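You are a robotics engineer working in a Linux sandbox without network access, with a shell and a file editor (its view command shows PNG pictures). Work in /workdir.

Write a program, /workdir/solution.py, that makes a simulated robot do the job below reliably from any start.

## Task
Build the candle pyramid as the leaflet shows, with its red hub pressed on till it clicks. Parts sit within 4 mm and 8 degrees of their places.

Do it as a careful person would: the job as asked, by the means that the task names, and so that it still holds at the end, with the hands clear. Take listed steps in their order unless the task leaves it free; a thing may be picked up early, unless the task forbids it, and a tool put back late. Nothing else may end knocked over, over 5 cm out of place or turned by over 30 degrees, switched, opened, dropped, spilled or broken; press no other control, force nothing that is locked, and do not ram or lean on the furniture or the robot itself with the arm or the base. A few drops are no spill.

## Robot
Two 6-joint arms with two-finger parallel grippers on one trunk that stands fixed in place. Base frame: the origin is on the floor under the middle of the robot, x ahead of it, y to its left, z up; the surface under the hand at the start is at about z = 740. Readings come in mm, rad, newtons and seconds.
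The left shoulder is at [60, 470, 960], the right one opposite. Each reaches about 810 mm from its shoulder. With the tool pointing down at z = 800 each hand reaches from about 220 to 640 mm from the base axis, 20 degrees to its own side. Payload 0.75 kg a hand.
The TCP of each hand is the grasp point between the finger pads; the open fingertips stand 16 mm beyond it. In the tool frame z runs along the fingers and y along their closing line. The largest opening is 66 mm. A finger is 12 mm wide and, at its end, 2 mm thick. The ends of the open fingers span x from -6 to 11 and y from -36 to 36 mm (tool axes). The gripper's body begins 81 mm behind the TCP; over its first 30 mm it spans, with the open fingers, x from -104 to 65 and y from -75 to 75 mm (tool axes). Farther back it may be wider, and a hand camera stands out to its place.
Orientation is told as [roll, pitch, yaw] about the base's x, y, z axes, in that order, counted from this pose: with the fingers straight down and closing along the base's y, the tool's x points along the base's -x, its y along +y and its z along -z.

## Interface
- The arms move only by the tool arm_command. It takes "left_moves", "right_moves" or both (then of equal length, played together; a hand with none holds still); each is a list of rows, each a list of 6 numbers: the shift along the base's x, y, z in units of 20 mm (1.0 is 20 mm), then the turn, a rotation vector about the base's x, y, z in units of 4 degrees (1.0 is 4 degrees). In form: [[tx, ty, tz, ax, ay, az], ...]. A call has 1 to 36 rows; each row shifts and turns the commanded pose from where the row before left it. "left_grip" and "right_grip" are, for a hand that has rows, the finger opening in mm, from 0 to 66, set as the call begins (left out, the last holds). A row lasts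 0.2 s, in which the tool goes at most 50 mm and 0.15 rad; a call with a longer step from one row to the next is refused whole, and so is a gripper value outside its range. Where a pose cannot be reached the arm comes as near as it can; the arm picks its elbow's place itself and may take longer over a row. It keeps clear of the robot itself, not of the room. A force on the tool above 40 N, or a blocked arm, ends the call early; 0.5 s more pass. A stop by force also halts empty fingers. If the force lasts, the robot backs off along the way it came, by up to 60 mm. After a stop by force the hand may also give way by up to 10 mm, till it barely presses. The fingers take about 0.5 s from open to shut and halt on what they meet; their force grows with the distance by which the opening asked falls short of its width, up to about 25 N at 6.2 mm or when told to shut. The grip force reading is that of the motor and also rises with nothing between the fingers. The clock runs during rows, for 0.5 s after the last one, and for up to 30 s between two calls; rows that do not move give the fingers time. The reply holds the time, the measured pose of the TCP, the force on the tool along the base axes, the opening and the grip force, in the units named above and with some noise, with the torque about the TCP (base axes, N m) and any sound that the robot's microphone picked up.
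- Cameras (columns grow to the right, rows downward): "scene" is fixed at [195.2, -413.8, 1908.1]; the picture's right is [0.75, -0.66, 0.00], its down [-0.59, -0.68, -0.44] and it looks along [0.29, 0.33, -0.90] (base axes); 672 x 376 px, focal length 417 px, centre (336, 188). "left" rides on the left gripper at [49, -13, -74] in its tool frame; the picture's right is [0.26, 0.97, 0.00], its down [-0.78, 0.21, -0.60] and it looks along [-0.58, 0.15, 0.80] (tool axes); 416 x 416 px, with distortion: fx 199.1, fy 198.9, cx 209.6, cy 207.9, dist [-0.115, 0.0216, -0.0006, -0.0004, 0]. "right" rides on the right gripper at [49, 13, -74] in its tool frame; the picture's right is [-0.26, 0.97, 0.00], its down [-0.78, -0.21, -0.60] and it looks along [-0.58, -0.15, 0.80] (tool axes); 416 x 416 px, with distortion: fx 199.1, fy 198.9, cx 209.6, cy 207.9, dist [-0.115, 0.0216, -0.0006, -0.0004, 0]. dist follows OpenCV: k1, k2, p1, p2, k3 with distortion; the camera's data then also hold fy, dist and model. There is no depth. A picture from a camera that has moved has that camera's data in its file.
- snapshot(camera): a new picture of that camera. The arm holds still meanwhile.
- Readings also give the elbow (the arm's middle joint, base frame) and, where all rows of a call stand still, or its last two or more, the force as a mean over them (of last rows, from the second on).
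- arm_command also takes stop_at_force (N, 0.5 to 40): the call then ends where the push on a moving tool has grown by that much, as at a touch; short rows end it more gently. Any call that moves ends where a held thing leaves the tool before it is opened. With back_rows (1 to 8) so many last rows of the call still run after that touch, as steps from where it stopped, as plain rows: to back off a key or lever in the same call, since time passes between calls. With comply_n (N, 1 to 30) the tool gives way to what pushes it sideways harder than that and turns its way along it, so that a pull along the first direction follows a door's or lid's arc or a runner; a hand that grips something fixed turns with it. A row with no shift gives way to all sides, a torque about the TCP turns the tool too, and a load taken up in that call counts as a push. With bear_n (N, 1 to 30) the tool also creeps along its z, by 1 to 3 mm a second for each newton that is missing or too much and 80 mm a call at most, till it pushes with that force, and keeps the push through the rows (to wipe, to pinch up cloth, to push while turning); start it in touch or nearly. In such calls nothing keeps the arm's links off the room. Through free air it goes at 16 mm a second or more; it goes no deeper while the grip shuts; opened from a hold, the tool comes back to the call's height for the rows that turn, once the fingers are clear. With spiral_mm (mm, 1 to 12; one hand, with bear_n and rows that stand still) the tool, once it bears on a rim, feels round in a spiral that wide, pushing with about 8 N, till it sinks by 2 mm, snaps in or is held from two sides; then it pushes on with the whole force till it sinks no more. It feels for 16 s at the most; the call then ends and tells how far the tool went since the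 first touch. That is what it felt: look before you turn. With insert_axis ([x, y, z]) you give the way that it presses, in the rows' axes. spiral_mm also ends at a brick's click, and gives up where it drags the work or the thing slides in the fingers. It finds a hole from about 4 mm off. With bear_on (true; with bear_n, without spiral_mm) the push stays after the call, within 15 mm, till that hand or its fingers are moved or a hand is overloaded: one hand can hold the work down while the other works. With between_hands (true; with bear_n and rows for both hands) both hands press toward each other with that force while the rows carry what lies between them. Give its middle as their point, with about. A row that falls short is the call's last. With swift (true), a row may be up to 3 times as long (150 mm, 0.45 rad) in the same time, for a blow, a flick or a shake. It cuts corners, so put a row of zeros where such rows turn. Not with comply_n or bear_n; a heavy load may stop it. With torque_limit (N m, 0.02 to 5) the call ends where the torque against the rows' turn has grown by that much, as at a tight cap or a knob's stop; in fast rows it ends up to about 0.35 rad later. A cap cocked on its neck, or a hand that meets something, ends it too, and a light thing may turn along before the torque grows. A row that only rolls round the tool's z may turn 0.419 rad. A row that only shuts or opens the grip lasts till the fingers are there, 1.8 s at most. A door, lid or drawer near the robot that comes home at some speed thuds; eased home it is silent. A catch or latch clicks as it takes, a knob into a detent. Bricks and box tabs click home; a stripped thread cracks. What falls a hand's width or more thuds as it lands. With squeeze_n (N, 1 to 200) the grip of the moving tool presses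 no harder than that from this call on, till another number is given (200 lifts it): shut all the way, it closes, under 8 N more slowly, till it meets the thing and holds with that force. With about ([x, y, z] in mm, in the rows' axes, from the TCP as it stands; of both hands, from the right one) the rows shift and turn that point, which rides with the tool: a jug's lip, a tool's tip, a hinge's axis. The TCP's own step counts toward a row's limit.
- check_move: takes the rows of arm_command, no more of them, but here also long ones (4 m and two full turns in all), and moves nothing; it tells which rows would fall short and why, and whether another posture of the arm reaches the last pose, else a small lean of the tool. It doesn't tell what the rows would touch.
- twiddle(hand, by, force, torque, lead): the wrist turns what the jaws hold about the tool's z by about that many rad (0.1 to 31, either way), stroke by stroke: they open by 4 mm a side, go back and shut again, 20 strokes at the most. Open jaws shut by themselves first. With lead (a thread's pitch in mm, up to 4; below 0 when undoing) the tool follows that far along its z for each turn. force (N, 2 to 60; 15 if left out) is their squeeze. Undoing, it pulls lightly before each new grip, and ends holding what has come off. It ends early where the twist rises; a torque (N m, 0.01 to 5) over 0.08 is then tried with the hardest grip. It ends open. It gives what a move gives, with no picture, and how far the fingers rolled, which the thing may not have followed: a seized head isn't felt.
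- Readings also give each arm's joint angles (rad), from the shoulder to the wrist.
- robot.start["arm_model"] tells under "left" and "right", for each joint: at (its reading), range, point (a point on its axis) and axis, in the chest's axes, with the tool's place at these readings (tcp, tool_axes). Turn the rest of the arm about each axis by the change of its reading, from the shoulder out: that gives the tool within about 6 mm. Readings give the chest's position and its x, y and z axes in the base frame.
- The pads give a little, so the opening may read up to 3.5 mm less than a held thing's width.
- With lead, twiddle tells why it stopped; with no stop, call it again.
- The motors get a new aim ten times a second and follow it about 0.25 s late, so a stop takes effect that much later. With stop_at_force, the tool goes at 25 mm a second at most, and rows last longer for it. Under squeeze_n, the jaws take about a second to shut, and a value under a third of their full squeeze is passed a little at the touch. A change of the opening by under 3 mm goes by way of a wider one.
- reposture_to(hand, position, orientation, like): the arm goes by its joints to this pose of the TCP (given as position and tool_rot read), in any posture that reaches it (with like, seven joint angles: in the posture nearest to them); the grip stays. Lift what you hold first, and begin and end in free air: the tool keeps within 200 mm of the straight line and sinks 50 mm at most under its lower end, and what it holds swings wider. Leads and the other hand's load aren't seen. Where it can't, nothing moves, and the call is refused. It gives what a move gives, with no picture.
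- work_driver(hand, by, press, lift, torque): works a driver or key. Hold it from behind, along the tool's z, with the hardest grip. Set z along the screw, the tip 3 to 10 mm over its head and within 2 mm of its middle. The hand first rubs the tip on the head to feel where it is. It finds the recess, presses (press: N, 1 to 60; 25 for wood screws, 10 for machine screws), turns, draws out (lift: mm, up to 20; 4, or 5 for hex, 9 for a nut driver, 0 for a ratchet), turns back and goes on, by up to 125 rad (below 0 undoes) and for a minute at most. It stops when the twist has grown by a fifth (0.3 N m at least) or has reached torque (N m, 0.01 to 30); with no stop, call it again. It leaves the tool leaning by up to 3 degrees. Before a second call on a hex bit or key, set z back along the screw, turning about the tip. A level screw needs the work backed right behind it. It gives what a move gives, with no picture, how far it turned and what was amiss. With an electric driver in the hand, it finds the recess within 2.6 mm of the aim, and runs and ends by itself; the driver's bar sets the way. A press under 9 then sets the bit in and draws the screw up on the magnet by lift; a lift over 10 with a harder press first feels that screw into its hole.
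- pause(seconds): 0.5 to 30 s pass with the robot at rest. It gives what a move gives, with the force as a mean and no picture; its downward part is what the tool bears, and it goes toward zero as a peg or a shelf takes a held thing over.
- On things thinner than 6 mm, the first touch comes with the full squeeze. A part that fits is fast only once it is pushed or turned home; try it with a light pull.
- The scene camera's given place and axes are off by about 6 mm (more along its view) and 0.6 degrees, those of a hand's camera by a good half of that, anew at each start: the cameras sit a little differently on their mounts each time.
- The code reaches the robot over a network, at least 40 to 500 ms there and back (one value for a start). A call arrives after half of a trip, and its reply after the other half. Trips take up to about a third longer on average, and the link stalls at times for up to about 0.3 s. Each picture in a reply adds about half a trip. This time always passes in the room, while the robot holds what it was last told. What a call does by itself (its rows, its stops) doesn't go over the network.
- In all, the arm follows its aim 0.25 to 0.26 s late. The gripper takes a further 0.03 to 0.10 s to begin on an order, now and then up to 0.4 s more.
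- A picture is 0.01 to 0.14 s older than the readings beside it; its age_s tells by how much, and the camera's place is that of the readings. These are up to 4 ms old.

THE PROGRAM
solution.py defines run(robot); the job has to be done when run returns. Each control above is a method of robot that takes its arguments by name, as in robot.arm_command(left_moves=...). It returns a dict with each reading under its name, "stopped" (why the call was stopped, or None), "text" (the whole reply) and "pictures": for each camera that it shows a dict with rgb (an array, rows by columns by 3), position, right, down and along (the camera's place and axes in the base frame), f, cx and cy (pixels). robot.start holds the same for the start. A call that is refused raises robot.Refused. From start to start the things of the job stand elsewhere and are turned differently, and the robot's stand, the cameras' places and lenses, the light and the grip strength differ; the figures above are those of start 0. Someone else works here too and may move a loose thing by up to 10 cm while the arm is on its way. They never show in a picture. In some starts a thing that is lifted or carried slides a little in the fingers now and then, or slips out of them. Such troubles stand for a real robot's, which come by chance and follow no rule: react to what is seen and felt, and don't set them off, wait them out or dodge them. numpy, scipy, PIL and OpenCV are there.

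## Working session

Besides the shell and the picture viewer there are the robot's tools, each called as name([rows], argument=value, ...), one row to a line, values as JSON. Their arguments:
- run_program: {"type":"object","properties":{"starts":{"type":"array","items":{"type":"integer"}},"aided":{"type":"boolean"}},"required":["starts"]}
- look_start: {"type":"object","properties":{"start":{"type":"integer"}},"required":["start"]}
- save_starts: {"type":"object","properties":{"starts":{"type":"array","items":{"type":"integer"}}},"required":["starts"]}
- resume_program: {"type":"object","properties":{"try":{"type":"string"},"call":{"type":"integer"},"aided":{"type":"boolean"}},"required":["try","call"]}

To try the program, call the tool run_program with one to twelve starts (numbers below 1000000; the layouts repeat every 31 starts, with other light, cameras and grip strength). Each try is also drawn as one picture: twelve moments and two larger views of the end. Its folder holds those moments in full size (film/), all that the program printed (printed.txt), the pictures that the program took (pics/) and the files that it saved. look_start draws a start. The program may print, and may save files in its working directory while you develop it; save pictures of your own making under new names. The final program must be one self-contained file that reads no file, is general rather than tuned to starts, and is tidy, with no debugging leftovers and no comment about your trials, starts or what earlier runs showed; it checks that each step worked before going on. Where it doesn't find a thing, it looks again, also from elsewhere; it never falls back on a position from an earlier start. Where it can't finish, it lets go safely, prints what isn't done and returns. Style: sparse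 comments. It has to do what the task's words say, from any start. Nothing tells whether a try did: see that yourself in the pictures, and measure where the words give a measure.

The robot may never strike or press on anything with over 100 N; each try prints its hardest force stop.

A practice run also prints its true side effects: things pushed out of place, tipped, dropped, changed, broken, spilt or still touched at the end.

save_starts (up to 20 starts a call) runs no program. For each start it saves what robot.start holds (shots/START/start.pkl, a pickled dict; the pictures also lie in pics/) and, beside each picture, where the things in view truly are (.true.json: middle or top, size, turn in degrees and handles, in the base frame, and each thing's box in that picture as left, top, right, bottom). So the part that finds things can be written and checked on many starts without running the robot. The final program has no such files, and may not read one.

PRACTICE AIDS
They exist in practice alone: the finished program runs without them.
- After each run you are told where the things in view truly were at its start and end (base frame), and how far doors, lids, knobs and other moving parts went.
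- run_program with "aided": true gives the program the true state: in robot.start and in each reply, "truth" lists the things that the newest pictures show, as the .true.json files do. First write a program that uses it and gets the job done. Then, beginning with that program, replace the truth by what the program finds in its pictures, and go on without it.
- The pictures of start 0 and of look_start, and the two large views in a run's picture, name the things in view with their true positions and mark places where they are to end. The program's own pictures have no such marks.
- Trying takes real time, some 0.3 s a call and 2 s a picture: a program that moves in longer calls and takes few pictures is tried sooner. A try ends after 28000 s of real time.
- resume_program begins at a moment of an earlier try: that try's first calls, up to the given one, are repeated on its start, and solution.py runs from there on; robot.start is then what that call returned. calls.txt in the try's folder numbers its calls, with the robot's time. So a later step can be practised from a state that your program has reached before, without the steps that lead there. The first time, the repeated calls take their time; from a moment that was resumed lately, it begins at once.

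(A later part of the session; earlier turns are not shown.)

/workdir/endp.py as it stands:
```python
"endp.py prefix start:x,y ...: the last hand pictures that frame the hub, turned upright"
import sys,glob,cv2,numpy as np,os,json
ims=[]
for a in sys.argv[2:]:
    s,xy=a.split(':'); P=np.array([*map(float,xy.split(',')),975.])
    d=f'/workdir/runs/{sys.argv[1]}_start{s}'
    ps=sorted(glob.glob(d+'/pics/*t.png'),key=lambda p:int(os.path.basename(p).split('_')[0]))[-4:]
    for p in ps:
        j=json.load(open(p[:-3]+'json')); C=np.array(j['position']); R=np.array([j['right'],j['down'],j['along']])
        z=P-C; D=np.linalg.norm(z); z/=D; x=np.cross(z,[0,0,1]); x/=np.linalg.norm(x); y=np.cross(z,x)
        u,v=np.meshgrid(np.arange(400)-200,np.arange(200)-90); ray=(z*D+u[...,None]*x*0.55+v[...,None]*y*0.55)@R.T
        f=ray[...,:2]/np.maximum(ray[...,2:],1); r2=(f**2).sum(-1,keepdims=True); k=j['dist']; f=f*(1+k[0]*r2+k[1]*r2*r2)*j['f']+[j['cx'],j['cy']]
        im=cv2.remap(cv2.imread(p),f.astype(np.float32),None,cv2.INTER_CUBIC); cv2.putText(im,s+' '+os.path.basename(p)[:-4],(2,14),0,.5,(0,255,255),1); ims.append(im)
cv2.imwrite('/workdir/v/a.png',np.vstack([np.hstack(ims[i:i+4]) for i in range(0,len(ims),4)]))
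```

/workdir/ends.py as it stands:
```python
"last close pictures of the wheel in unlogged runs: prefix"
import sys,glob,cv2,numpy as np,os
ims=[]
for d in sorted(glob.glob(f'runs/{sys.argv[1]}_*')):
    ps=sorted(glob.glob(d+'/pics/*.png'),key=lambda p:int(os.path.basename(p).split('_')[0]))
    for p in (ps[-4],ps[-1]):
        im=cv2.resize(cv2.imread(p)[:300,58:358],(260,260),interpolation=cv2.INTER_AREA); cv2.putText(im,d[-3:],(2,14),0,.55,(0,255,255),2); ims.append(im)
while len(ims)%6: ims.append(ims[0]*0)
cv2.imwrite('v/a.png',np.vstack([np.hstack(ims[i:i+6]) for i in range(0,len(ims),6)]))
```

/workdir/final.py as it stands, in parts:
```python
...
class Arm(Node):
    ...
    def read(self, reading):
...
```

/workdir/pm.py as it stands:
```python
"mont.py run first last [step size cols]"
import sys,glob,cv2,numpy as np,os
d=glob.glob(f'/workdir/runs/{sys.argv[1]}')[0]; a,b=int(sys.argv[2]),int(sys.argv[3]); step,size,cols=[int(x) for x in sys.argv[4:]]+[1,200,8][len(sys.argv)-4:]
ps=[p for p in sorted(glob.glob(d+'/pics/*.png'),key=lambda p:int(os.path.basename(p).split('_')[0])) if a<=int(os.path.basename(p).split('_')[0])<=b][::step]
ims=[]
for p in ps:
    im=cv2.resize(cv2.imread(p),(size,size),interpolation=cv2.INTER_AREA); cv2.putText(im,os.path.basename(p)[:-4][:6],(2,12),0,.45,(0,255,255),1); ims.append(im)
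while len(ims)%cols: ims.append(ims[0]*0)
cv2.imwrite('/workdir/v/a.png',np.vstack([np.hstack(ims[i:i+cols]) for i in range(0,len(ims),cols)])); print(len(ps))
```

run_program(starts=[414,418,419,421,423,424,425,429,431,432,435,438])

```text
start 414: the program ran to its end; ended at 1523 s after 1016 calls; force stops 0; side effects: none; picture: runs/039_start414/film.png
truly, at the start (base frame, mm): pyramid base middle [489.0, -61.0, 760.0], turned -90.0 degrees; turntable middle [676.0, -440.0, 835.0], turned -10.0 degrees; little fir tree middle [311.0, -60.0, 772.0], turned -80.0 degrees; pyramid candle middle [271.0, 323.0, 782.0], turned -90.0 degrees; little fir tree middle [642.0, 421.0, 772.0], turned -47.0 degrees; pyramid candle middle [272.0, 278.0, 782.0], turned -90.0 degrees; little fir tree middle [346.0, 127.0, 772.0], turned -46.0 degrees; pyramid candle middle [272.0, 233.0, 782.0], turned -90.0 degrees; turned pillar middle [583.0, -238.0, 841.0], turned -96.0 degrees; turned pillar middle [579.0, -283.0, 841.0], turned -96.0 degrees; turned pillar middle [574.0, -328.0, 841.0], turned -96.0 degrees; three-armed yoke middle [406.0, -321.0, 745.0], turned -130.0 degrees; pyramid vane middle [347.0, 341.0, 747.0], turned 81.0 degrees; pyramid vane middle [498.0, 460.0, 747.0], turned 174.0 degrees; pyramid vane middle [524.0, 238.0, 765.0], turned 2.0 degrees; pyramid vane middle [656.0, 45.0, 747.0], turned 69.0 degrees
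truly, at the end (base frame, mm): pyramid base middle [488.0, -62.0, 760.0], turned -89.0 degrees; turntable middle [488.0, -62.0, 864.0], turned -15.0 degrees; little fir tree middle [464.0, -38.0, 821.0], turned -178.0 degrees; pyramid candle middle [526.0, 7.0, 801.0], turned -39.0 degrees; little fir tree middle [479.0, -95.0, 821.0], turned 106.0 degrees; pyramid candle middle [529.0, -129.0, 801.0], turned 101.0 degrees; little fir tree middle [521.0, -53.0, 821.0], turned -105.0 degrees; pyramid candle middle [409.0, -64.0, 801.0], turned 14.0 degrees; turned pillar middle [454.0, -124.0, 835.0], turned -62.0 degrees; turned pillar middle [452.0, -2.0, 835.0], turned -130.0 degrees; turned pillar middle [558.0, -61.0, 835.0], turned -73.0 degrees; three-armed yoke middle [480.0, -78.0, 915.0], turned 151.0 degrees; pyramid vane middle [437.0, -114.0, 982.0], turned -135.0 degrees; pyramid vane middle [540.0, -10.0, 981.0], turned 45.0 degrees; pyramid vane middle [469.0, 9.0, 982.0], turned 105.0 degrees; pyramid vane middle [559.0, -80.0, 981.0], turned -15.0 degrees
hub: the hub is not where it was; trying again
The pyramid is built.

start 418: the program ran to its end; ended at 1583 s after 911 calls; force stops 0; side effects: none; picture: runs/039_start418/film.png
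truly, at the start (base frame, mm): pyramid base middle [469.0, -99.0, 760.0], turned -92.0 degrees; turntable middle [731.0, -457.0, 835.0], turned -180.0 degrees; little fir tree middle [274.0, 150.0, 772.0], turned 131.0 degrees; pyramid candle middle [328.0, 315.0, 782.0], turned -90.0 degrees; little fir tree middle [310.0, -3.0, 772.0], turned 114.0 degrees; pyramid candle middle [328.0, 270.0, 782.0], turned -90.0 degrees; little fir tree middle [626.0, 79.0, 772.0], turned 94.0 degrees; pyramid candle middle [328.0, 225.0, 782.0], turned -90.0 degrees; turned pillar middle [615.0, -295.0, 841.0], turned -79.0 degrees; turned pillar middle [624.0, -339.0, 841.0], turned -79.0 degrees; turned pillar middle [632.0, -383.0, 841.0], turned -79.0 degrees; three-armed yoke middle [369.0, -294.0, 745.0], turned -93.0 degrees; pyramid vane middle [413.0, 355.0, 747.0], turned 52.0 degrees; pyramid vane middle [678.0, 344.0, 747.0], turned 56.0 degrees; pyramid vane middle [508.0, 215.0, 765.0], turned 0.0 degrees; pyramid vane middle [508.0, 165.0, 765.0], turned 0.0 degrees
truly, at the end (base frame, mm): pyramid base middle [425.0, -88.0, 760.0], turned -89.0 degrees; turntable middle [425.0, -89.0, 864.0], turned 62.0 degrees; little fir tree middle [425.0, -55.0, 821.0], turned -81.0 degrees; pyramid candle middle [466.0, -156.0, 801.0], turned 78.0 degrees; little fir tree middle [456.0, -104.0, 821.0], turned -134.0 degrees; pyramid candle middle [464.0, -20.0, 801.0], turned -69.0 degrees; turned pillar middle [392.0, -149.0, 835.0], turned -31.0 degrees; turned pillar middle [496.0, -87.0, 835.0], turned -26.0 degrees; turned pillar middle [390.0, -28.0, 835.0], turned -92.0 degrees; three-armed yoke middle [417.0, -73.0, 915.0], turned 31.0 degrees; pyramid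 vane middle [427.0, -162.0, 982.0], turned -89.0 degrees; pyramid vane middle [424.0, -15.0, 981.0], turned 91.0 degrees; pyramid vane middle [490.0, -124.0, 981.0], turned -29.0 degrees; pyramid vane middle [488.0, -51.0, 981.0], turned 31.0 degrees; pyramid vane middle [363.0, -127.0, 982.0], turned -149.0 degrees; pyramid vane middle [361.0, -54.0, 982.0], turned 151.0 degrees
The pyramid is built.

start 419: the program ran to its end; ended at 1467 s after 995 calls; force stops 0; side effects: none; picture: runs/039_start419/film.png
truly, at the start (base frame, mm): pyramid base middle [412.0, -68.0, 760.0], turned -83.0 degrees; turntable middle [608.0, -413.0, 844.0], turned 159.0 degrees; little fir tree middle [254.0, 208.0, 777.0], turned -78.0 degrees; pyramid candle middle [224.0, 350.0, 782.0], turned -78.0 degrees; little fir tree middle [257.0, 25.0, 772.0], turned -121.0 degrees; pyramid candle middle [233.0, 306.0, 782.0], turned -78.0 degrees; little fir tree middle [578.0, 23.0, 772.0], turned -107.0 degrees; pyramid candle middle [243.0, 262.0, 782.0], turned -78.0 degrees; turned pillar middle [476.0, -234.0, 841.0], turned -90.0 degrees; turned pillar middle [476.0, -279.0, 841.0], turned -90.0 degrees; turned pillar middle [476.0, -324.0, 841.0], turned -90.0 degrees; three-armed yoke middle [308.0, -290.0, 745.0], turned -168.0 degrees; pyramid vane middle [292.0, 469.0, 747.0], turned 123.0 degrees; pyramid vane middle [444.0, 439.0, 747.0], turned 102.0 degrees; pyramid vane middle [524.0, 293.0, 747.0], turned -110.0 degrees; pyramid vane middle [359.0, 199.0, 747.0], turned 73.0 degrees
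truly, at the end (base frame, mm): pyramid base middle [411.0, -68.0, 760.0], turned -83.0 degrees; turntable middle [411.0, -69.0, 864.0], turned 137.0 degrees; little fir tree middle [378.0, -60.0, 821.0], turned 21.0 degrees; pyramid candle middle [459.0, -131.0, 801.0], turned 141.0 degrees; little fir tree middle [435.0, -44.0, 821.0], turned -142.0 degrees; pyramid candle middle [333.0, -78.0, 801.0], turned 48.0 degrees; pyramid candle middle [442.0, 5.0, 801.0], turned -45.0 degrees; turned pillar middle [384.0, -133.0, 835.0], turned -67.0 degrees; turned pillar middle [481.0, -60.0, 835.0], turned -78.0 degrees; turned pillar middle [369.0, -13.0, 835.0], turned -174.0 degrees; three-armed yoke middle [404.0, -85.0, 915.0], turned 157.0 degrees; pyramid vane middle [359.0, -18.0, 982.0], turned 136.0 degrees; pyramid vane middle [464.0, -120.0, 981.0], turned -44.0 degrees; pyramid vane middle [394.0, -140.0, 981.0], turned -104.0 degrees; pyramid vane middle [482.0, -49.0, 982.0], turned 16.0 degrees; pyramid vane middle [341.0, -89.0, 981.0], turned -164.0 degrees
hub: the hub slipped out; trying again
The pyramid is built.

start 421: the program ran to its end; ended at 1279 s after 840 calls; force stops 0; side effects: none; picture: runs/039_start421/film.png
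truly, at the start (base frame, mm): pyramid base middle [394.0, -1.0, 760.0], turned -90.0 degrees; turntable middle [532.0, -223.0, 844.0], turned -17.0 degrees; little fir tree middle [278.0, 136.0, 772.0], turned -91.0 degrees; pyramid candle middle [202.0, 417.0, 782.0], turned -88.0 degrees; little fir tree middle [243.0, -9.0, 772.0], turned -123.0 degrees; pyramid candle middle [203.0, 372.0, 782.0], turned -88.0 degrees; little fir tree middle [224.0, 524.0, 772.0], turned -31.0 degrees; pyramid candle middle [205.0, 327.0, 782.0], turned -88.0 degrees; turned pillar middle [426.0, -148.0, 841.0], turned -88.0 degrees; turned pillar middle [428.0, -193.0, 841.0], turned -88.0 degrees; turned pillar middle [430.0, -238.0, 841.0], turned -88.0 degrees; three-armed yoke middle [392.0, -513.0, 745.0], turned 174.0 degrees; pyramid vane middle [477.0, 492.0, 747.0], turned 62.0 degrees; pyramid vane middle [408.0, 365.0, 765.0], turned 0.0 degrees; pyramid vane middle [408.0, 315.0, 765.0], turned 0.0 degrees; pyramid vane middle [402.0, 520.0, 747.0], turned 85.0 degrees
truly, at the end (base frame, mm): pyramid base middle [394.0, -1.0, 760.0], turned -89.0 degrees; turntable middle [394.0, -1.0, 864.0], turned 72.0 degrees; little fir tree middle [369.0, -25.0, 821.0], turned 16.0 degrees; pyramid candle middle [434.0, -69.0, 801.0], turned 146.0 degrees; little fir tree middle [427.0, -11.0, 821.0], turned -144.0 degrees; pyramid candle middle [315.0, -3.0, 801.0], turned 48.0 degrees; little fir tree middle [387.0, 32.0, 821.0], turned 112.0 degrees; pyramid candle middle [433.0, 67.0, 801.0], turned -14.0 degrees; turned pillar middle [360.0, -62.0, 835.0], turned -81.0 degrees; turned pillar middle [464.0, -1.0, 835.0], turned -88.0 degrees; turned pillar middle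 [358.0, 59.0, 835.0], turned -149.0 degrees; three-armed yoke middle [385.0, -16.0, 915.0], turned 151.0 degrees; pyramid vane middle [344.0, 52.0, 981.0], turned 133.0 degrees; pyramid vane middle [323.0, -18.0, 981.0], turned -167.0 degrees; pyramid vane middle [372.0, -71.0, 981.0], turned -107.0 degrees; pyramid vane middle [465.0, 15.0, 982.0], turned 13.0 degrees
The pyramid is built.

start 423: the program ran to its end; ended at 1393 s after 903 calls; force stops 0; side effects: none; picture: runs/039_start423/film.png
truly, at the start (base frame, mm): pyramid base middle [585.0, -22.0, 760.0], turned 93.0 degrees; turntable middle [543.0, -498.0, 844.0], turned 56.0 degrees; little fir tree middle [394.0, 72.0, 772.0], turned 64.0 degrees; pyramid candle middle [287.0, 453.0, 782.0], turned -83.0 degrees; little fir tree middle [386.0, 126.0, 772.0], turned 64.0 degrees; pyramid candle middle [292.0, 408.0, 782.0], turned -83.0 degrees; little fir tree middle [320.0, 78.0, 772.0], turned 55.0 degrees; pyramid candle middle [298.0, 363.0, 782.0], turned -83.0 degrees; turned pillar middle [528.0, -211.0, 841.0], turned -87.0 degrees; turned pillar middle [530.0, -256.0, 841.0], turned -87.0 degrees; turned pillar middle [532.0, -301.0, 841.0], turned -87.0 degrees; three-armed yoke middle [368.0, -173.0, 745.0], turned -87.0 degrees; pyramid vane middle [650.0, 418.0, 747.0], turned 3.0 degrees; pyramid vane middle [410.0, 552.0, 747.0], turned -75.0 degrees; pyramid vane middle [493.0, 291.0, 765.0], turned 1.0 degrees; pyramid vane middle [493.0, 241.0, 765.0], turned 0.0 degrees
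truly, at the end (base frame, mm): pyramid base middle [470.0, -44.0, 760.0], turned 152.0 degrees; turntable middle [470.0, -44.0, 864.0], turned 130.0 degrees; little fir tree middle [496.0, -22.0, 821.0], turned -161.0 degrees; pyramid candle middle [391.0, -46.0, 801.0], turned 8.0 degrees; little fir tree middle [438.0, -32.0, 821.0], turned 23.0 degrees; pyramid candle middle [512.0, -111.0, 801.0], turned 61.0 degrees; little fir tree middle [476.0, -77.0, 821.0], turned 84.0 degrees; pyramid candle middle [507.0, 26.0, 801.0], turned 116.0 degrees; turned pillar middle [437.0, -105.0, 835.0], turned -63.0 degrees; turned pillar middle [433.0, 16.0, 835.0], turned -123.0 degrees; turned pillar middle [540.0, -41.0, 835.0], turned -75.0 degrees; three-armed yoke middle [462.0, -29.0, 915.0], turned 32.0 degrees; pyramid vane middle [495.0, 25.0, 981.0], turned 70.0 degrees; pyramid vane middle [542.0, -31.0, 982.0], turned 10.0 degrees; pyramid vane middle [398.0, -56.0, 982.0], turned -170.0 degrees; pyramid vane middle [445.0, -112.0, 982.0], turned -110.0 degrees
The pyramid is built.

start 424: the program ran to its end; ended at 1401 s after 925 calls; force stops 0; side effects: none; picture: runs/039_start424/film.png
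truly, at the start (base frame, mm): pyramid base middle [316.0, -43.0, 760.0], turned 172.0 degrees; turntable middle [604.0, -499.0, 835.0], turned -125.0 degrees; little fir tree middle [347.0, 414.0, 772.0], turned -21.0 degrees; pyramid candle middle [222.0, 369.0, 782.0], turned -80.0 degrees; little fir tree middle [352.0, 149.0, 772.0], turned 60.0 degrees; pyramid candle middle [230.0, 325.0, 782.0], turned -80.0 degrees; little fir tree middle [573.0, 281.0, 772.0], turned -144.0 degrees; pyramid candle middle [238.0, 280.0, 782.0], turned -80.0 degrees; turned pillar middle [595.0, -212.0, 841.0], turned -96.0 degrees; turned pillar middle [590.0, -257.0, 841.0], turned -96.0 degrees; turned pillar middle [586.0, -302.0, 841.0], turned -96.0 degrees; three-armed yoke middle [379.0, -288.0, 745.0], turned 174.0 degrees; pyramid vane middle [458.0, 365.0, 765.0], turned 0.0 degrees; pyramid vane middle [458.0, 315.0, 765.0], turned 0.0 degrees; pyramid vane middle [465.0, 473.0, 747.0], turned 53.0 degrees; pyramid vane middle [458.0, 215.0, 765.0], turned 0.0 degrees
truly, at the end (base frame, mm): pyramid base middle [315.0, -43.0, 760.0], turned 172.0 degrees; turntable middle [315.0, -42.0, 864.0], turned -65.0 degrees; little fir tree middle [318.0, -8.0, 821.0], turned -66.0 degrees; pyramid candle middle [242.0, -72.0, 801.0], turned 57.0 degrees; little fir tree middle [343.0, -63.0, 821.0], turned -110.0 degrees; little fir tree middle [284.0, -57.0, 821.0], turned -64.0 degrees; pyramid candle middle [377.0, -91.0, 801.0], turned -165.0 degrees; turned pillar middle [380.0, -16.0, 835.0], turned -38.0 degrees; turned pillar middle [260.0, 0.0, 835.0], turned -124.0 degrees; three-armed yoke middle [313.0, -60.0, 915.0], turned 172.0 degrees; pyramid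 vane middle [243.0, -55.0, 982.0], turned -170.0 degrees; pyramid vane middle [362.0, -98.0, 982.0], turned -50.0 degrees; pyramid vane middle [291.0, -111.0, 982.0], turned -110.0 degrees; pyramid vane middle [387.0, -29.0, 982.0], turned 10.0 degrees; pyramid vane middle [339.0, 27.0, 982.0], turned 71.0 degrees; pyramid vane middle [268.0, 14.0, 982.0], turned 130.0 degrees
The pyramid is built.

start 425: the program ran to its end; ended at 1579 s after 1017 calls; force stops 0; side effects: none; picture: runs/039_start425/film.png
truly, at the start (base frame, mm): pyramid base middle [480.0, -30.0, 760.0], turned -89.0 degrees; turntable middle [551.0, -525.0, 844.0], turned -167.0 degrees; little fir tree middle [544.0, 399.0, 772.0], turned -31.0 degrees; pyramid candle middle [289.0, 358.0, 782.0], turned -91.0 degrees; little fir tree middle [385.0, 183.0, 772.0], turned 96.0 degrees; pyramid candle middle [288.0, 313.0, 782.0], turned -91.0 degrees; little fir tree middle [392.0, 306.0, 772.0], turned -145.0 degrees; pyramid candle middle [288.0, 268.0, 782.0], turned -91.0 degrees; turned pillar middle [583.0, -208.0, 841.0], turned -85.0 degrees; turned pillar middle [587.0, -253.0, 841.0], turned -85.0 degrees; turned pillar middle [591.0, -298.0, 841.0], turned -85.0 degrees; three-armed yoke middle [428.0, -293.0, 745.0], turned 60.0 degrees; pyramid vane middle [356.0, 478.0, 747.0], turned 18.0 degrees; pyramid vane middle [508.0, 315.0, 765.0], turned 0.0 degrees; pyramid vane middle [508.0, 265.0, 765.0], turned 0.0 degrees; pyramid vane middle [713.0, 206.0, 747.0], turned 88.0 degrees
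truly, at the end (base frame, mm): pyramid base middle [480.0, -31.0, 760.0], turned -88.0 degrees; turntable middle [480.0, -31.0, 864.0], turned -69.0 degrees; little fir tree middle [448.0, -43.0, 821.0], turned 20.0 degrees; pyramid candle middle [517.0, 39.0, 801.0], turned -58.0 degrees; pyramid candle middle [522.0, -97.0, 801.0], turned 91.0 degrees; little fir tree middle [485.0, 3.0, 821.0], turned -99.0 degrees; pyramid candle middle [401.0, -34.0, 801.0], turned 28.0 degrees; turned pillar middle [448.0, -92.0, 835.0], turned -45.0 degrees; turned pillar middle [443.0, 29.0, 835.0], turned -124.0 degrees; turned pillar middle [550.0, -28.0, 835.0], turned -56.0 degrees; three-armed yoke middle [471.0, -16.0, 915.0], turned 32.0 degrees; pyramid vane middle [421.0, -74.0, 982.0], turned -143.0 degrees; pyramid vane middle [488.0, -103.0, 981.0], turned -83.0 degrees; pyramid vane middle [547.0, -59.0, 981.0], turned -23.0 degrees; pyramid vane middle [471.0, 42.0, 982.0], turned 97.0 degrees; pyramid vane middle [412.0, -2.0, 982.0], turned 157.0 degrees
The pyramid is built.

start 429: the program ran to its end; ended at 1311 s after 865 calls; force stops 0; side effects: none; picture: runs/039_start429/film.png
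truly, at the start (base frame, mm): pyramid base middle [428.0, 14.0, 760.0], turned -87.0 degrees; turntable middle [639.0, -467.0, 835.0], turned -130.0 degrees; little fir tree middle [346.0, 164.0, 772.0], turned -125.0 degrees; pyramid candle middle [244.0, 447.0, 782.0], turned -82.0 degrees; little fir tree middle [249.0, 20.0, 772.0], turned -112.0 degrees; pyramid candle middle [250.0, 402.0, 782.0], turned -82.0 degrees; little fir tree middle [261.0, -56.0, 772.0], turned -110.0 degrees; pyramid candle middle [257.0, 357.0, 782.0], turned -82.0 degrees; turned pillar middle [573.0, -200.0, 841.0], turned -99.0 degrees; turned pillar middle [565.0, -244.0, 841.0], turned -99.0 degrees; turned pillar middle [558.0, -288.0, 841.0], turned -99.0 degrees; three-armed yoke middle [297.0, -197.0, 745.0], turned -167.0 degrees; pyramid vane middle [538.0, 442.0, 747.0], turned 170.0 degrees; pyramid vane middle [652.0, 368.0, 747.0], turned 154.0 degrees; pyramid vane middle [597.0, 240.0, 747.0], turned 20.0 degrees; pyramid vane middle [458.0, 265.0, 765.0], turned 0.0 degrees
truly, at the end (base frame, mm): pyramid base middle [428.0, 14.0, 760.0], turned -87.0 degrees; turntable middle [429.0, 14.0, 864.0], turned 60.0 degrees; little fir tree middle [428.0, 48.0, 821.0], turned -169.0 degrees; pyramid candle middle [464.0, 84.0, 801.0], turned 66.0 degrees; little fir tree middle [399.0, -4.0, 821.0], turned 8.0 degrees; pyramid candle middle [472.0, -52.0, 801.0], turned -106.0 degrees; turned pillar middle [396.0, -48.0, 835.0], turned -71.0 degrees; turned pillar middle [498.0, 18.0, 835.0], turned -72.0 degrees; turned pillar middle [390.0, 73.0, 835.0], turned -116.0 degrees; three-armed yoke middle [420.0, -1.0, 915.0], turned 153.0 degrees; pyramid vane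 middle [366.0, -24.0, 982.0], turned -149.0 degrees; pyramid vane middle [365.0, 50.0, 982.0], turned 151.0 degrees; pyramid vane middle [428.0, 87.0, 982.0], turned 91.0 degrees; pyramid vane middle [429.0, -59.0, 982.0], turned -89.0 degrees; pyramid vane middle [492.0, -22.0, 981.0], turned -29.0 degrees; pyramid vane middle [492.0, 51.0, 982.0], turned 31.0 degrees
vane: the rotor is out of reach; trying again
The pyramid is built.

start 431: the program ran to its end; ended at 1570 s after 1057 calls; force stops 0; side effects: none; picture: runs/039_start431/film.png
truly, at the start (base frame, mm): pyramid base middle [484.0, -52.0, 760.0], turned -91.0 degrees; turntable middle [450.0, -426.0, 835.0], turned 166.0 degrees; little fir tree middle [393.0, 259.0, 772.0], turned 140.0 degrees; pyramid candle middle [283.0, 365.0, 782.0], turned -81.0 degrees; little fir tree middle [378.0, 198.0, 772.0], turned -172.0 degrees; pyramid candle middle [290.0, 320.0, 782.0], turned -81.0 degrees; little fir tree middle [324.0, -18.0, 772.0], turned -88.0 degrees; pyramid candle middle [297.0, 276.0, 782.0], turned -81.0 degrees; turned pillar middle [627.0, -302.0, 841.0], turned -114.0 degrees; turned pillar middle [608.0, -343.0, 841.0], turned -114.0 degrees; turned pillar middle [589.0, -384.0, 841.0], turned -114.0 degrees; three-armed yoke middle [371.0, -260.0, 745.0], turned -93.0 degrees; pyramid vane middle [430.0, 491.0, 747.0], turned -162.0 degrees; pyramid vane middle [611.0, 309.0, 747.0], turned -71.0 degrees; pyramid vane middle [636.0, 177.0, 747.0], turned 45.0 degrees; pyramid vane middle [508.0, 215.0, 765.0], turned 0.0 degrees
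truly, at the end (base frame, mm): pyramid base middle [482.0, -54.0, 760.0], turned -90.0 degrees; turntable middle [482.0, -54.0, 864.0], turned -81.0 degrees; little fir tree middle [448.0, -59.0, 821.0], turned -58.0 degrees; pyramid candle middle [522.0, 15.0, 801.0], turned -74.0 degrees; little fir tree middle [503.0, -80.0, 821.0], turned -145.0 degrees; pyramid candle middle [522.0, -122.0, 801.0], turned 68.0 degrees; little fir tree middle [494.0, -21.0, 821.0], turned 23.0 degrees; pyramid candle middle [404.0, -54.0, 801.0], turned 11.0 degrees; turned pillar middle [448.0, -114.0, 835.0], turned -66.0 degrees; turned pillar middle [447.0, 7.0, 835.0], turned -167.0 degrees; turned pillar middle [553.0, -53.0, 835.0], turned -88.0 degrees; three-armed yoke middle [474.0, -38.0, 915.0], turned 30.0 degrees; pyramid vane middle [474.0, -126.0, 982.0], turned -96.0 degrees; pyramid vane middle [415.0, -83.0, 982.0], turned -156.0 degrees; pyramid vane middle [423.0, -10.0, 981.0], turned 144.0 degrees; pyramid vane middle [541.0, -97.0, 982.0], turned -36.0 degrees
vane: the vane does not go in; trying again
The pyramid is built.

start 432: the program ran to its end; ended at 2077 s after 1349 calls; force stops 0; side effects: none; picture: runs/039_start432/film.png
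truly, at the start (base frame, mm): pyramid base middle [479.0, -108.0, 760.0], turned -95.0 degrees; turntable middle [629.0, -308.0, 844.0], turned 84.0 degrees; little fir tree middle [280.0, 74.0, 772.0], turned 43.0 degrees; pyramid candle middle [306.0, 358.0, 782.0], turned -91.0 degrees; little fir tree middle [376.0, 130.0, 772.0], turned -128.0 degrees; pyramid candle middle [305.0, 313.0, 782.0], turned -91.0 degrees; little fir tree middle [359.0, 35.0, 772.0], turned 119.0 degrees; pyramid candle middle [304.0, 268.0, 782.0], turned -91.0 degrees; turned pillar middle [522.0, -273.0, 841.0], turned -99.0 degrees; turned pillar middle [516.0, -317.0, 841.0], turned -99.0 degrees; turned pillar middle [509.0, -362.0, 841.0], turned -99.0 degrees; three-armed yoke middle [335.0, -338.0, 745.0], turned -99.0 degrees; pyramid vane middle [508.0, 421.0, 747.0], turned 162.0 degrees; pyramid vane middle [508.0, 265.0, 765.0], turned 0.0 degrees; pyramid vane middle [626.0, 317.0, 747.0], turned -76.0 degrees; pyramid vane middle [521.0, 173.0, 747.0], turned 74.0 degrees
truly, at the end (base frame, mm): pyramid base middle [352.0, -124.0, 760.0], turned -81.0 degrees; turntable middle [352.0, -124.0, 864.0], turned -69.0 degrees; little fir tree middle [378.0, -145.0, 821.0], turned -125.0 degrees; pyramid candle middle [402.0, -185.0, 801.0], turned 81.0 degrees; little fir tree middle [321.0, -136.0, 821.0], turned 63.0 degrees; pyramid candle middle [274.0, -136.0, 801.0], turned -8.0 degrees; little fir tree middle [357.0, -91.0, 821.0], turned 9.0 degrees; pyramid candle middle [381.0, -50.0, 801.0], turned -80.0 degrees; turned pillar middle [327.0, -189.0, 835.0], turned -39.0 degrees; turned pillar middle [422.0, -114.0, 835.0], turned -54.0 degrees; turned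 pillar middle [309.0, -69.0, 835.0], turned -159.0 degrees; three-armed yoke middle [342.0, -111.0, 915.0], turned 39.0 degrees; pyramid vane middle [425.0, -117.0, 982.0], turned 5.0 degrees; pyramid vane middle [394.0, -184.0, 982.0], turned -55.0 degrees; pyramid vane middle [279.0, -131.0, 981.0], turned -175.0 degrees; pyramid vane middle [309.0, -64.0, 981.0], turned 126.0 degrees
turntable: the vane slid in the fingers; trying again
vane: the arm was stopped; trying again
vane: out of reach; trying again
vane: out of reach; trying again
vane: out of reach; trying again
vane: out of reach; trying again
The pyramid is built.

start 435: the program ran to its end; ended at 1778 s after 1071 calls; force stops 0; side effects: none; picture: runs/039_start435/film.png
truly, at the start (base frame, mm): pyramid base middle [501.0, -103.0, 760.0], turned -88.0 degrees; turntable middle [526.0, -612.0, 835.0], turned 169.0 degrees; little fir tree middle [426.0, 103.0, 772.0], turned -95.0 degrees; pyramid candle middle [345.0, 272.0, 782.0], turned -87.0 degrees; little fir tree middle [465.0, 467.0, 772.0], turned -122.0 degrees; pyramid candle middle [348.0, 227.0, 782.0], turned -87.0 degrees; little fir tree middle [669.0, 97.0, 772.0], turned 9.0 degrees; pyramid candle middle [350.0, 182.0, 782.0], turned -87.0 degrees; turned pillar middle [614.0, -334.0, 841.0], turned -108.0 degrees; turned pillar middle [601.0, -377.0, 841.0], turned -108.0 degrees; turned pillar middle [587.0, -420.0, 841.0], turned -108.0 degrees; three-armed yoke middle [396.0, -342.0, 745.0], turned -96.0 degrees; pyramid vane middle [423.0, 370.0, 747.0], turned -106.0 degrees; pyramid vane middle [654.0, 314.0, 747.0], turned 46.0 degrees; pyramid vane middle [558.0, 215.0, 765.0],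 turned 0.0 degrees; pyramid vane middle [558.0, 165.0, 765.0], turned 0.0 degrees
truly, at the end (base frame, mm): pyramid base middle [479.0, -71.0, 760.0], turned -92.0 degrees; turntable middle [479.0, -71.0, 864.0], turned 128.0 degrees; pyramid candle middle [400.0, -68.0, 801.0], turned 2.0 degrees; little fir tree middle [484.0, -104.0, 821.0], turned 44.0 degrees; pyramid candle middle [521.0, -4.0, 801.0], turned -60.0 degrees; little fir tree middle [447.0, -58.0, 821.0], turned 65.0 degrees; pyramid candle middle [516.0, -140.0, 801.0], turned -64.0 degrees; turned pillar middle [442.0, -130.0, 835.0], turned -62.0 degrees; turned pillar middle [549.0, -73.0, 835.0], turned -76.0 degrees; turned pillar middle [446.0, -9.0, 835.0], turned -121.0 degrees; three-armed yoke middle [471.0, -56.0, 915.0], turned 28.0 degrees; pyramid vane middle [552.0, -79.0, 981.0], turned -7.0 degrees; pyramid vane middle [406.0, -62.0, 982.0], turned 173.0 degrees; pyramid vane middle [450.0, -3.0, 982.0], turned 113.0 degrees; pyramid vane middle [523.0, -12.0, 982.0], turned 53.0 degrees; pyramid vane middle [508.0, -138.0, 981.0], turned -67.0 degrees
The pyramid is built.

start 438: the program ran to its end; ended at 1692 s after 1104 calls; force stops 0; side effects: none; picture: runs/039_start438/film.png
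truly, at the start (base frame, mm): pyramid base middle [468.0, -200.0, 760.0], turned -90.0 degrees; turntable middle [484.0, -661.0, 844.0], turned -109.0 degrees; little fir tree middle [310.0, 286.0, 772.0], turned 73.0 degrees; pyramid candle middle [299.0, 132.0, 782.0], turned -95.0 degrees; little fir tree middle [278.0, -268.0, 772.0], turned -30.0 degrees; pyramid candle middle [295.0, 87.0, 782.0], turned -95.0 degrees; little fir tree middle [400.0, -54.0, 772.0], turned 25.0 degrees; pyramid candle middle [291.0, 42.0, 782.0], turned -95.0 degrees; turned pillar middle [546.0, -362.0, 841.0], turned -85.0 degrees; turned pillar middle [550.0, -407.0, 841.0], turned -85.0 degrees; turned pillar middle [553.0, -452.0, 841.0], turned -85.0 degrees; three-armed yoke middle [376.0, -446.0, 745.0], turned 119.0 degrees; pyramid vane middle [411.0, 320.0, 747.0], turned 21.0 degrees; pyramid vane middle [686.0, 187.0, 747.0], turned 59.0 degrees; pyramid vane middle [600.0, 83.0, 747.0], turned -5.0 degrees; pyramid vane middle [385.0, 66.0, 747.0], turned 61.0 degrees
truly, at the end (base frame, mm): pyramid base middle [410.0, -177.0, 760.0], turned -78.0 degrees; turntable middle [410.0, -177.0, 864.0], turned -5.0 degrees; little fir tree middle [441.0, -163.0, 821.0], turned 77.0 degrees; pyramid candle middle [435.0, -103.0, 801.0], turned -46.0 degrees; little fir tree middle [407.0, -211.0, 821.0], turned -170.0 degrees; pyramid candle middle [463.0, -236.0, 801.0], turned -117.0 degrees; little fir tree middle [382.0, -158.0, 821.0], turned 71.0 degrees; pyramid candle middle [333.0, -194.0, 801.0], turned 171.0 degrees; turned pillar middle [388.0, -244.0, 835.0], turned -51.0 degrees; turned pillar middle [364.0, -125.0, 835.0], turned -120.0 degrees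; turned pillar middle [479.0, -163.0, 835.0], turned -16.0 degrees; three-armed yoke middle [427.0, -174.0, 915.0], turned -78.0 degrees; pyramid vane middle [422.0, -249.0, 982.0], turned -80.0 degrees; pyramid vane middle [341.0, -152.0, 981.0], turned 160.0 degrees; pyramid vane middle [466.0, -130.0, 982.0], turned 40.0 degrees; pyramid vane middle [478.0, -202.0, 982.0], turned -20.0 degrees
turntable: the vane slid in the fingers; trying again
tree: the place is out of reach; trying again
vane: the arm was stopped; trying again
The pyramid is built.
```

```bash
cd /workdir && python ends.py 039 && cp v/a.png v/b.png && cat > endq.py <<'E'
"endq.py prefix start:x,y ...: side and top pictures of the hub, turned upright"
import sys,re
s=open('endp.py').read().replace("[-4:]\n","[-4:]; ps=[ps[0],ps[1]]\n")
exec(s)
E
python endq.py 039 414:488,-62 418:425,-88 419:411,-68 421:394,-1 423:470,-44 424:315,-43 425:480,-31 429:428,14 431:482,-54 432:352,-124 435:479,-71 438:410,-177; grep -v "arm_command$\|snapshot$" runs/039_*/calls.txt | head
```

```text
(no output)
```

View /workdir/v/b.png

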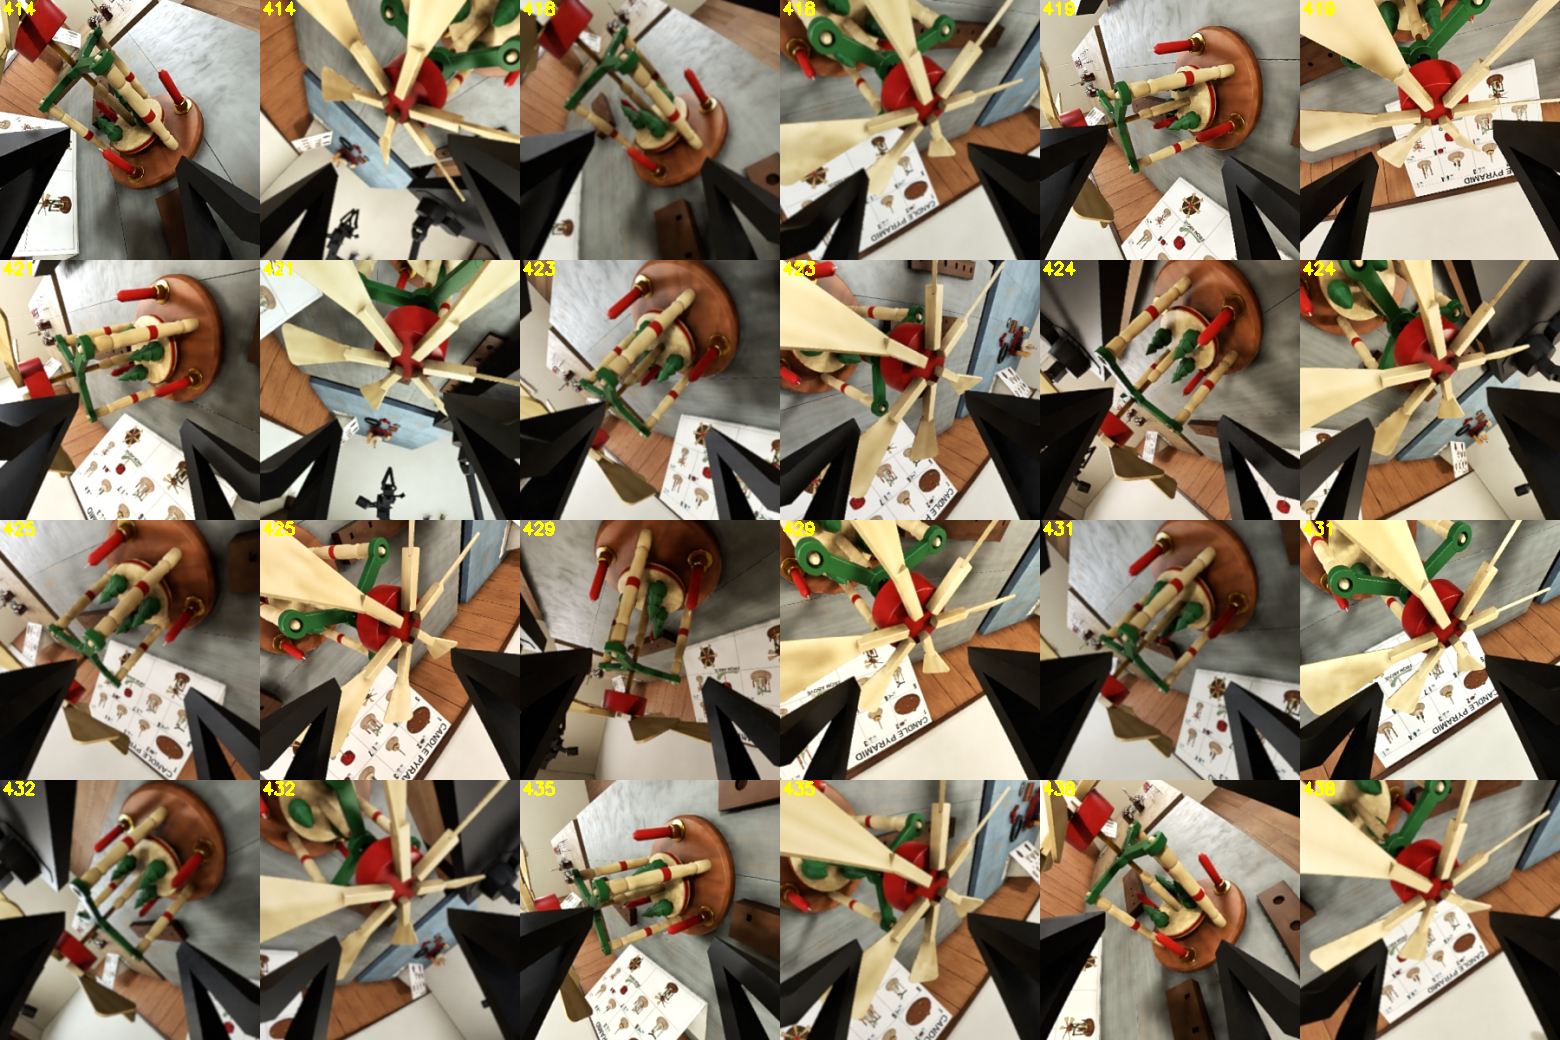

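View /workdir/v/a.png

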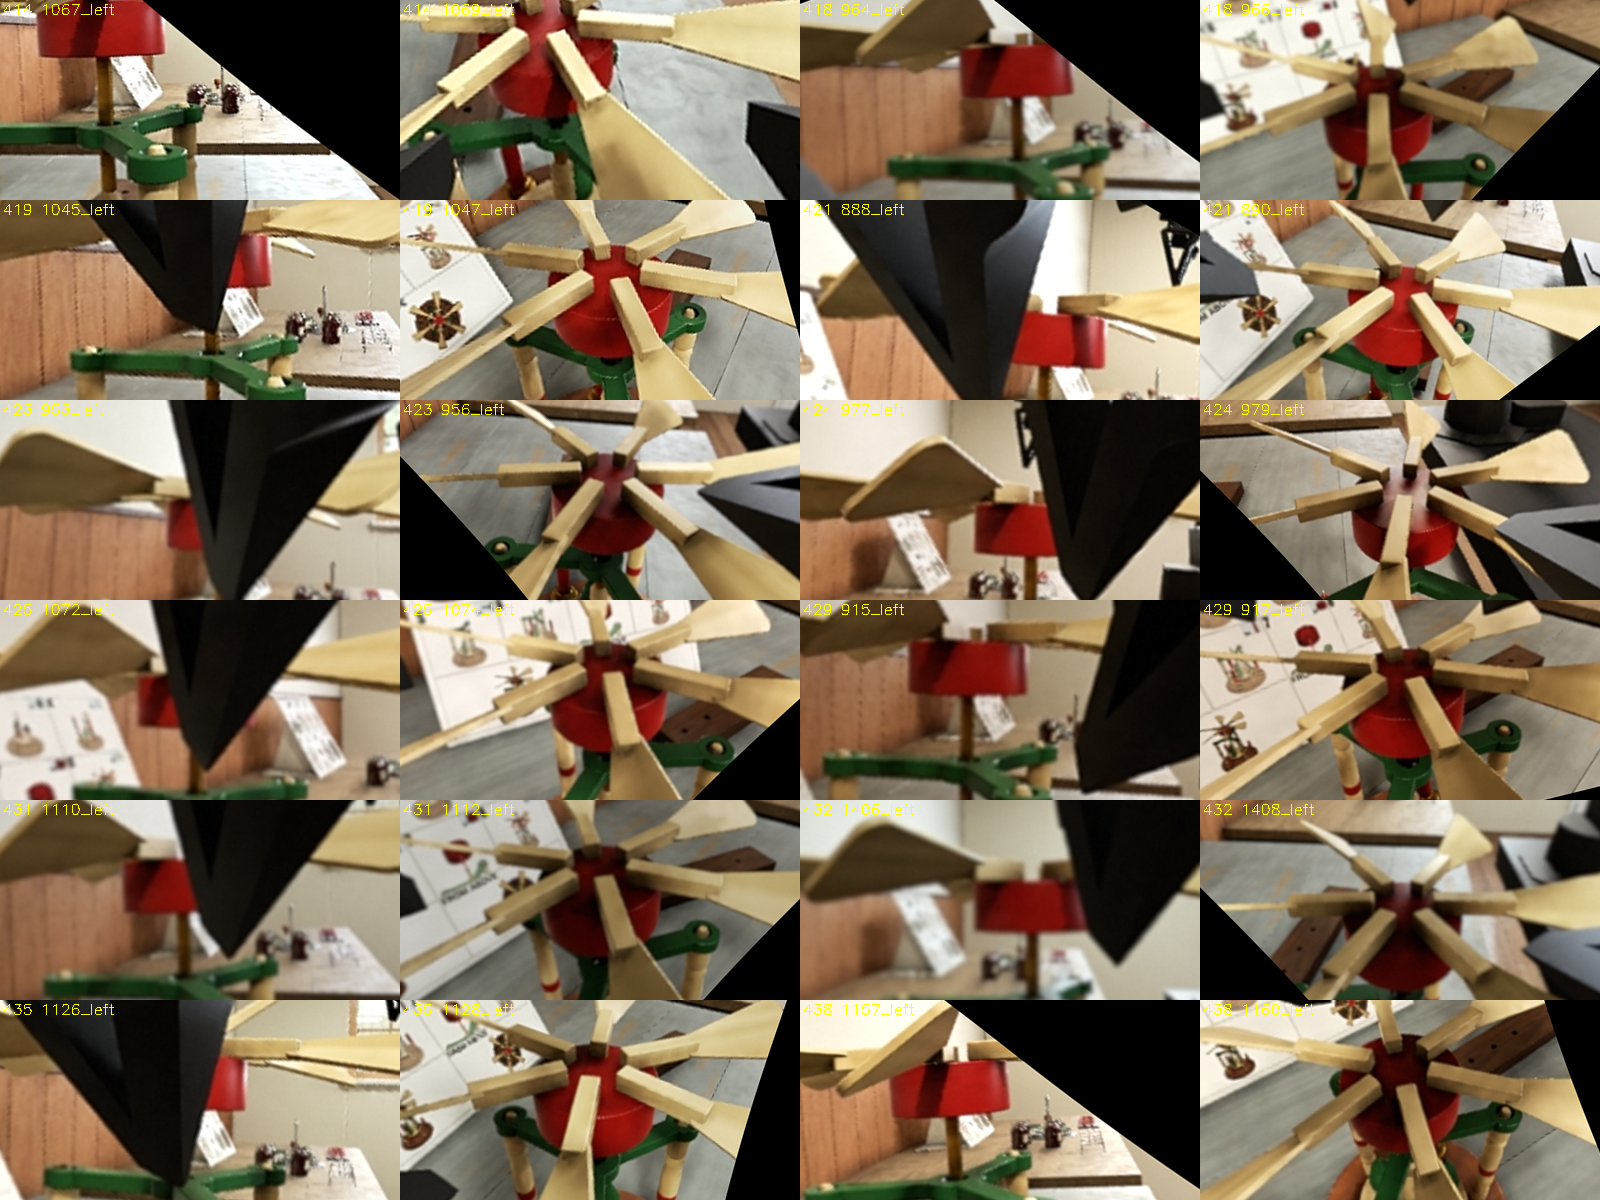

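```bash
cd /workdir && python pm.py 039_start432 760 1400 4 130 12 && cp v/a.png v/b.png && python - <<'E'
import glob,os,json,numpy as np
for r in ('431','432','438','414','425','419'):
    ps=sorted(glob.glob(f'runs/039_start{r}/pics/*t.json'),key=lambda p:int(os.path.basename(p).split('_')[0]))
    n=[int(os.path.basename(p).split('_')[0]) for p in ps]; runs=[]; i=0; cur=None
    while i<len(n)-1:
        if n[i+1]==n[i]+1:
            if cur is None: cur=[n[i],ps[i].split('_')[-1][0],0]
            cur[2]+=1; i+=2
        else:
            if cur: runs.append('%d%s:%d'%tuple(cur)); cur=None
            i+=1
    print(r,' '.join(runs))
E
```

```text
51
431 48r:5 91r:4 127l:4 164l:5 212r:5 255r:5 293r:5 335r:8 383l:5 430l:7 481r:5 523l:5 556r:9 611l:9 673l:5 722l:5 773l:25 935l:5 1012l:5 1081r:5
432 133r:5 174l:4 215l:9 269r:4 310r:5 356r:5 396r:5 438r:8 493l:5 541r:5 582l:4 631l:7 682r:5 724l:7 778l:5 835l:9 933l:2 973l:9 1062l:4 1109l:11 1190r:7 1257l:12 1345l:1 1384r:5
438 150r:5 198r:5 247r:4 285l:5 358r:5 400r:4 437r:5 485r:5 526r:5 568r:8 622l:13 703r:5 748r:5 793r:5 837r:5 881r:5 940r:5 1010r:5 1073r:5 1137r:5
414 104r:5 155r:4 191l:8 263l:4 302r:5 347r:5 394r:7 446r:8 493l:5 532l:5 575r:5 616l:5 657r:5 694l:5 741l:5 786l:5 834l:5 924r:7 973l:7 1041l:5
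425 52r:5 98l:4 156l:5 215l:5 254r:5 299r:6 353r:7 403r:8 454l:5 498l:5 539r:5 577l:5 614r:6 659l:5 692l:15 788l:7 861l:5 916l:5 988l:5 1040l:7
419 103r:5 141l:4 178l:5 226l:4 265r:9 319r:5 359r:7 413r:9 463l:5 504r:5 542l:5 582l:5 639r:5 674l:5 708r:5 745l:5 787l:5 835l:25 1006l:7
```

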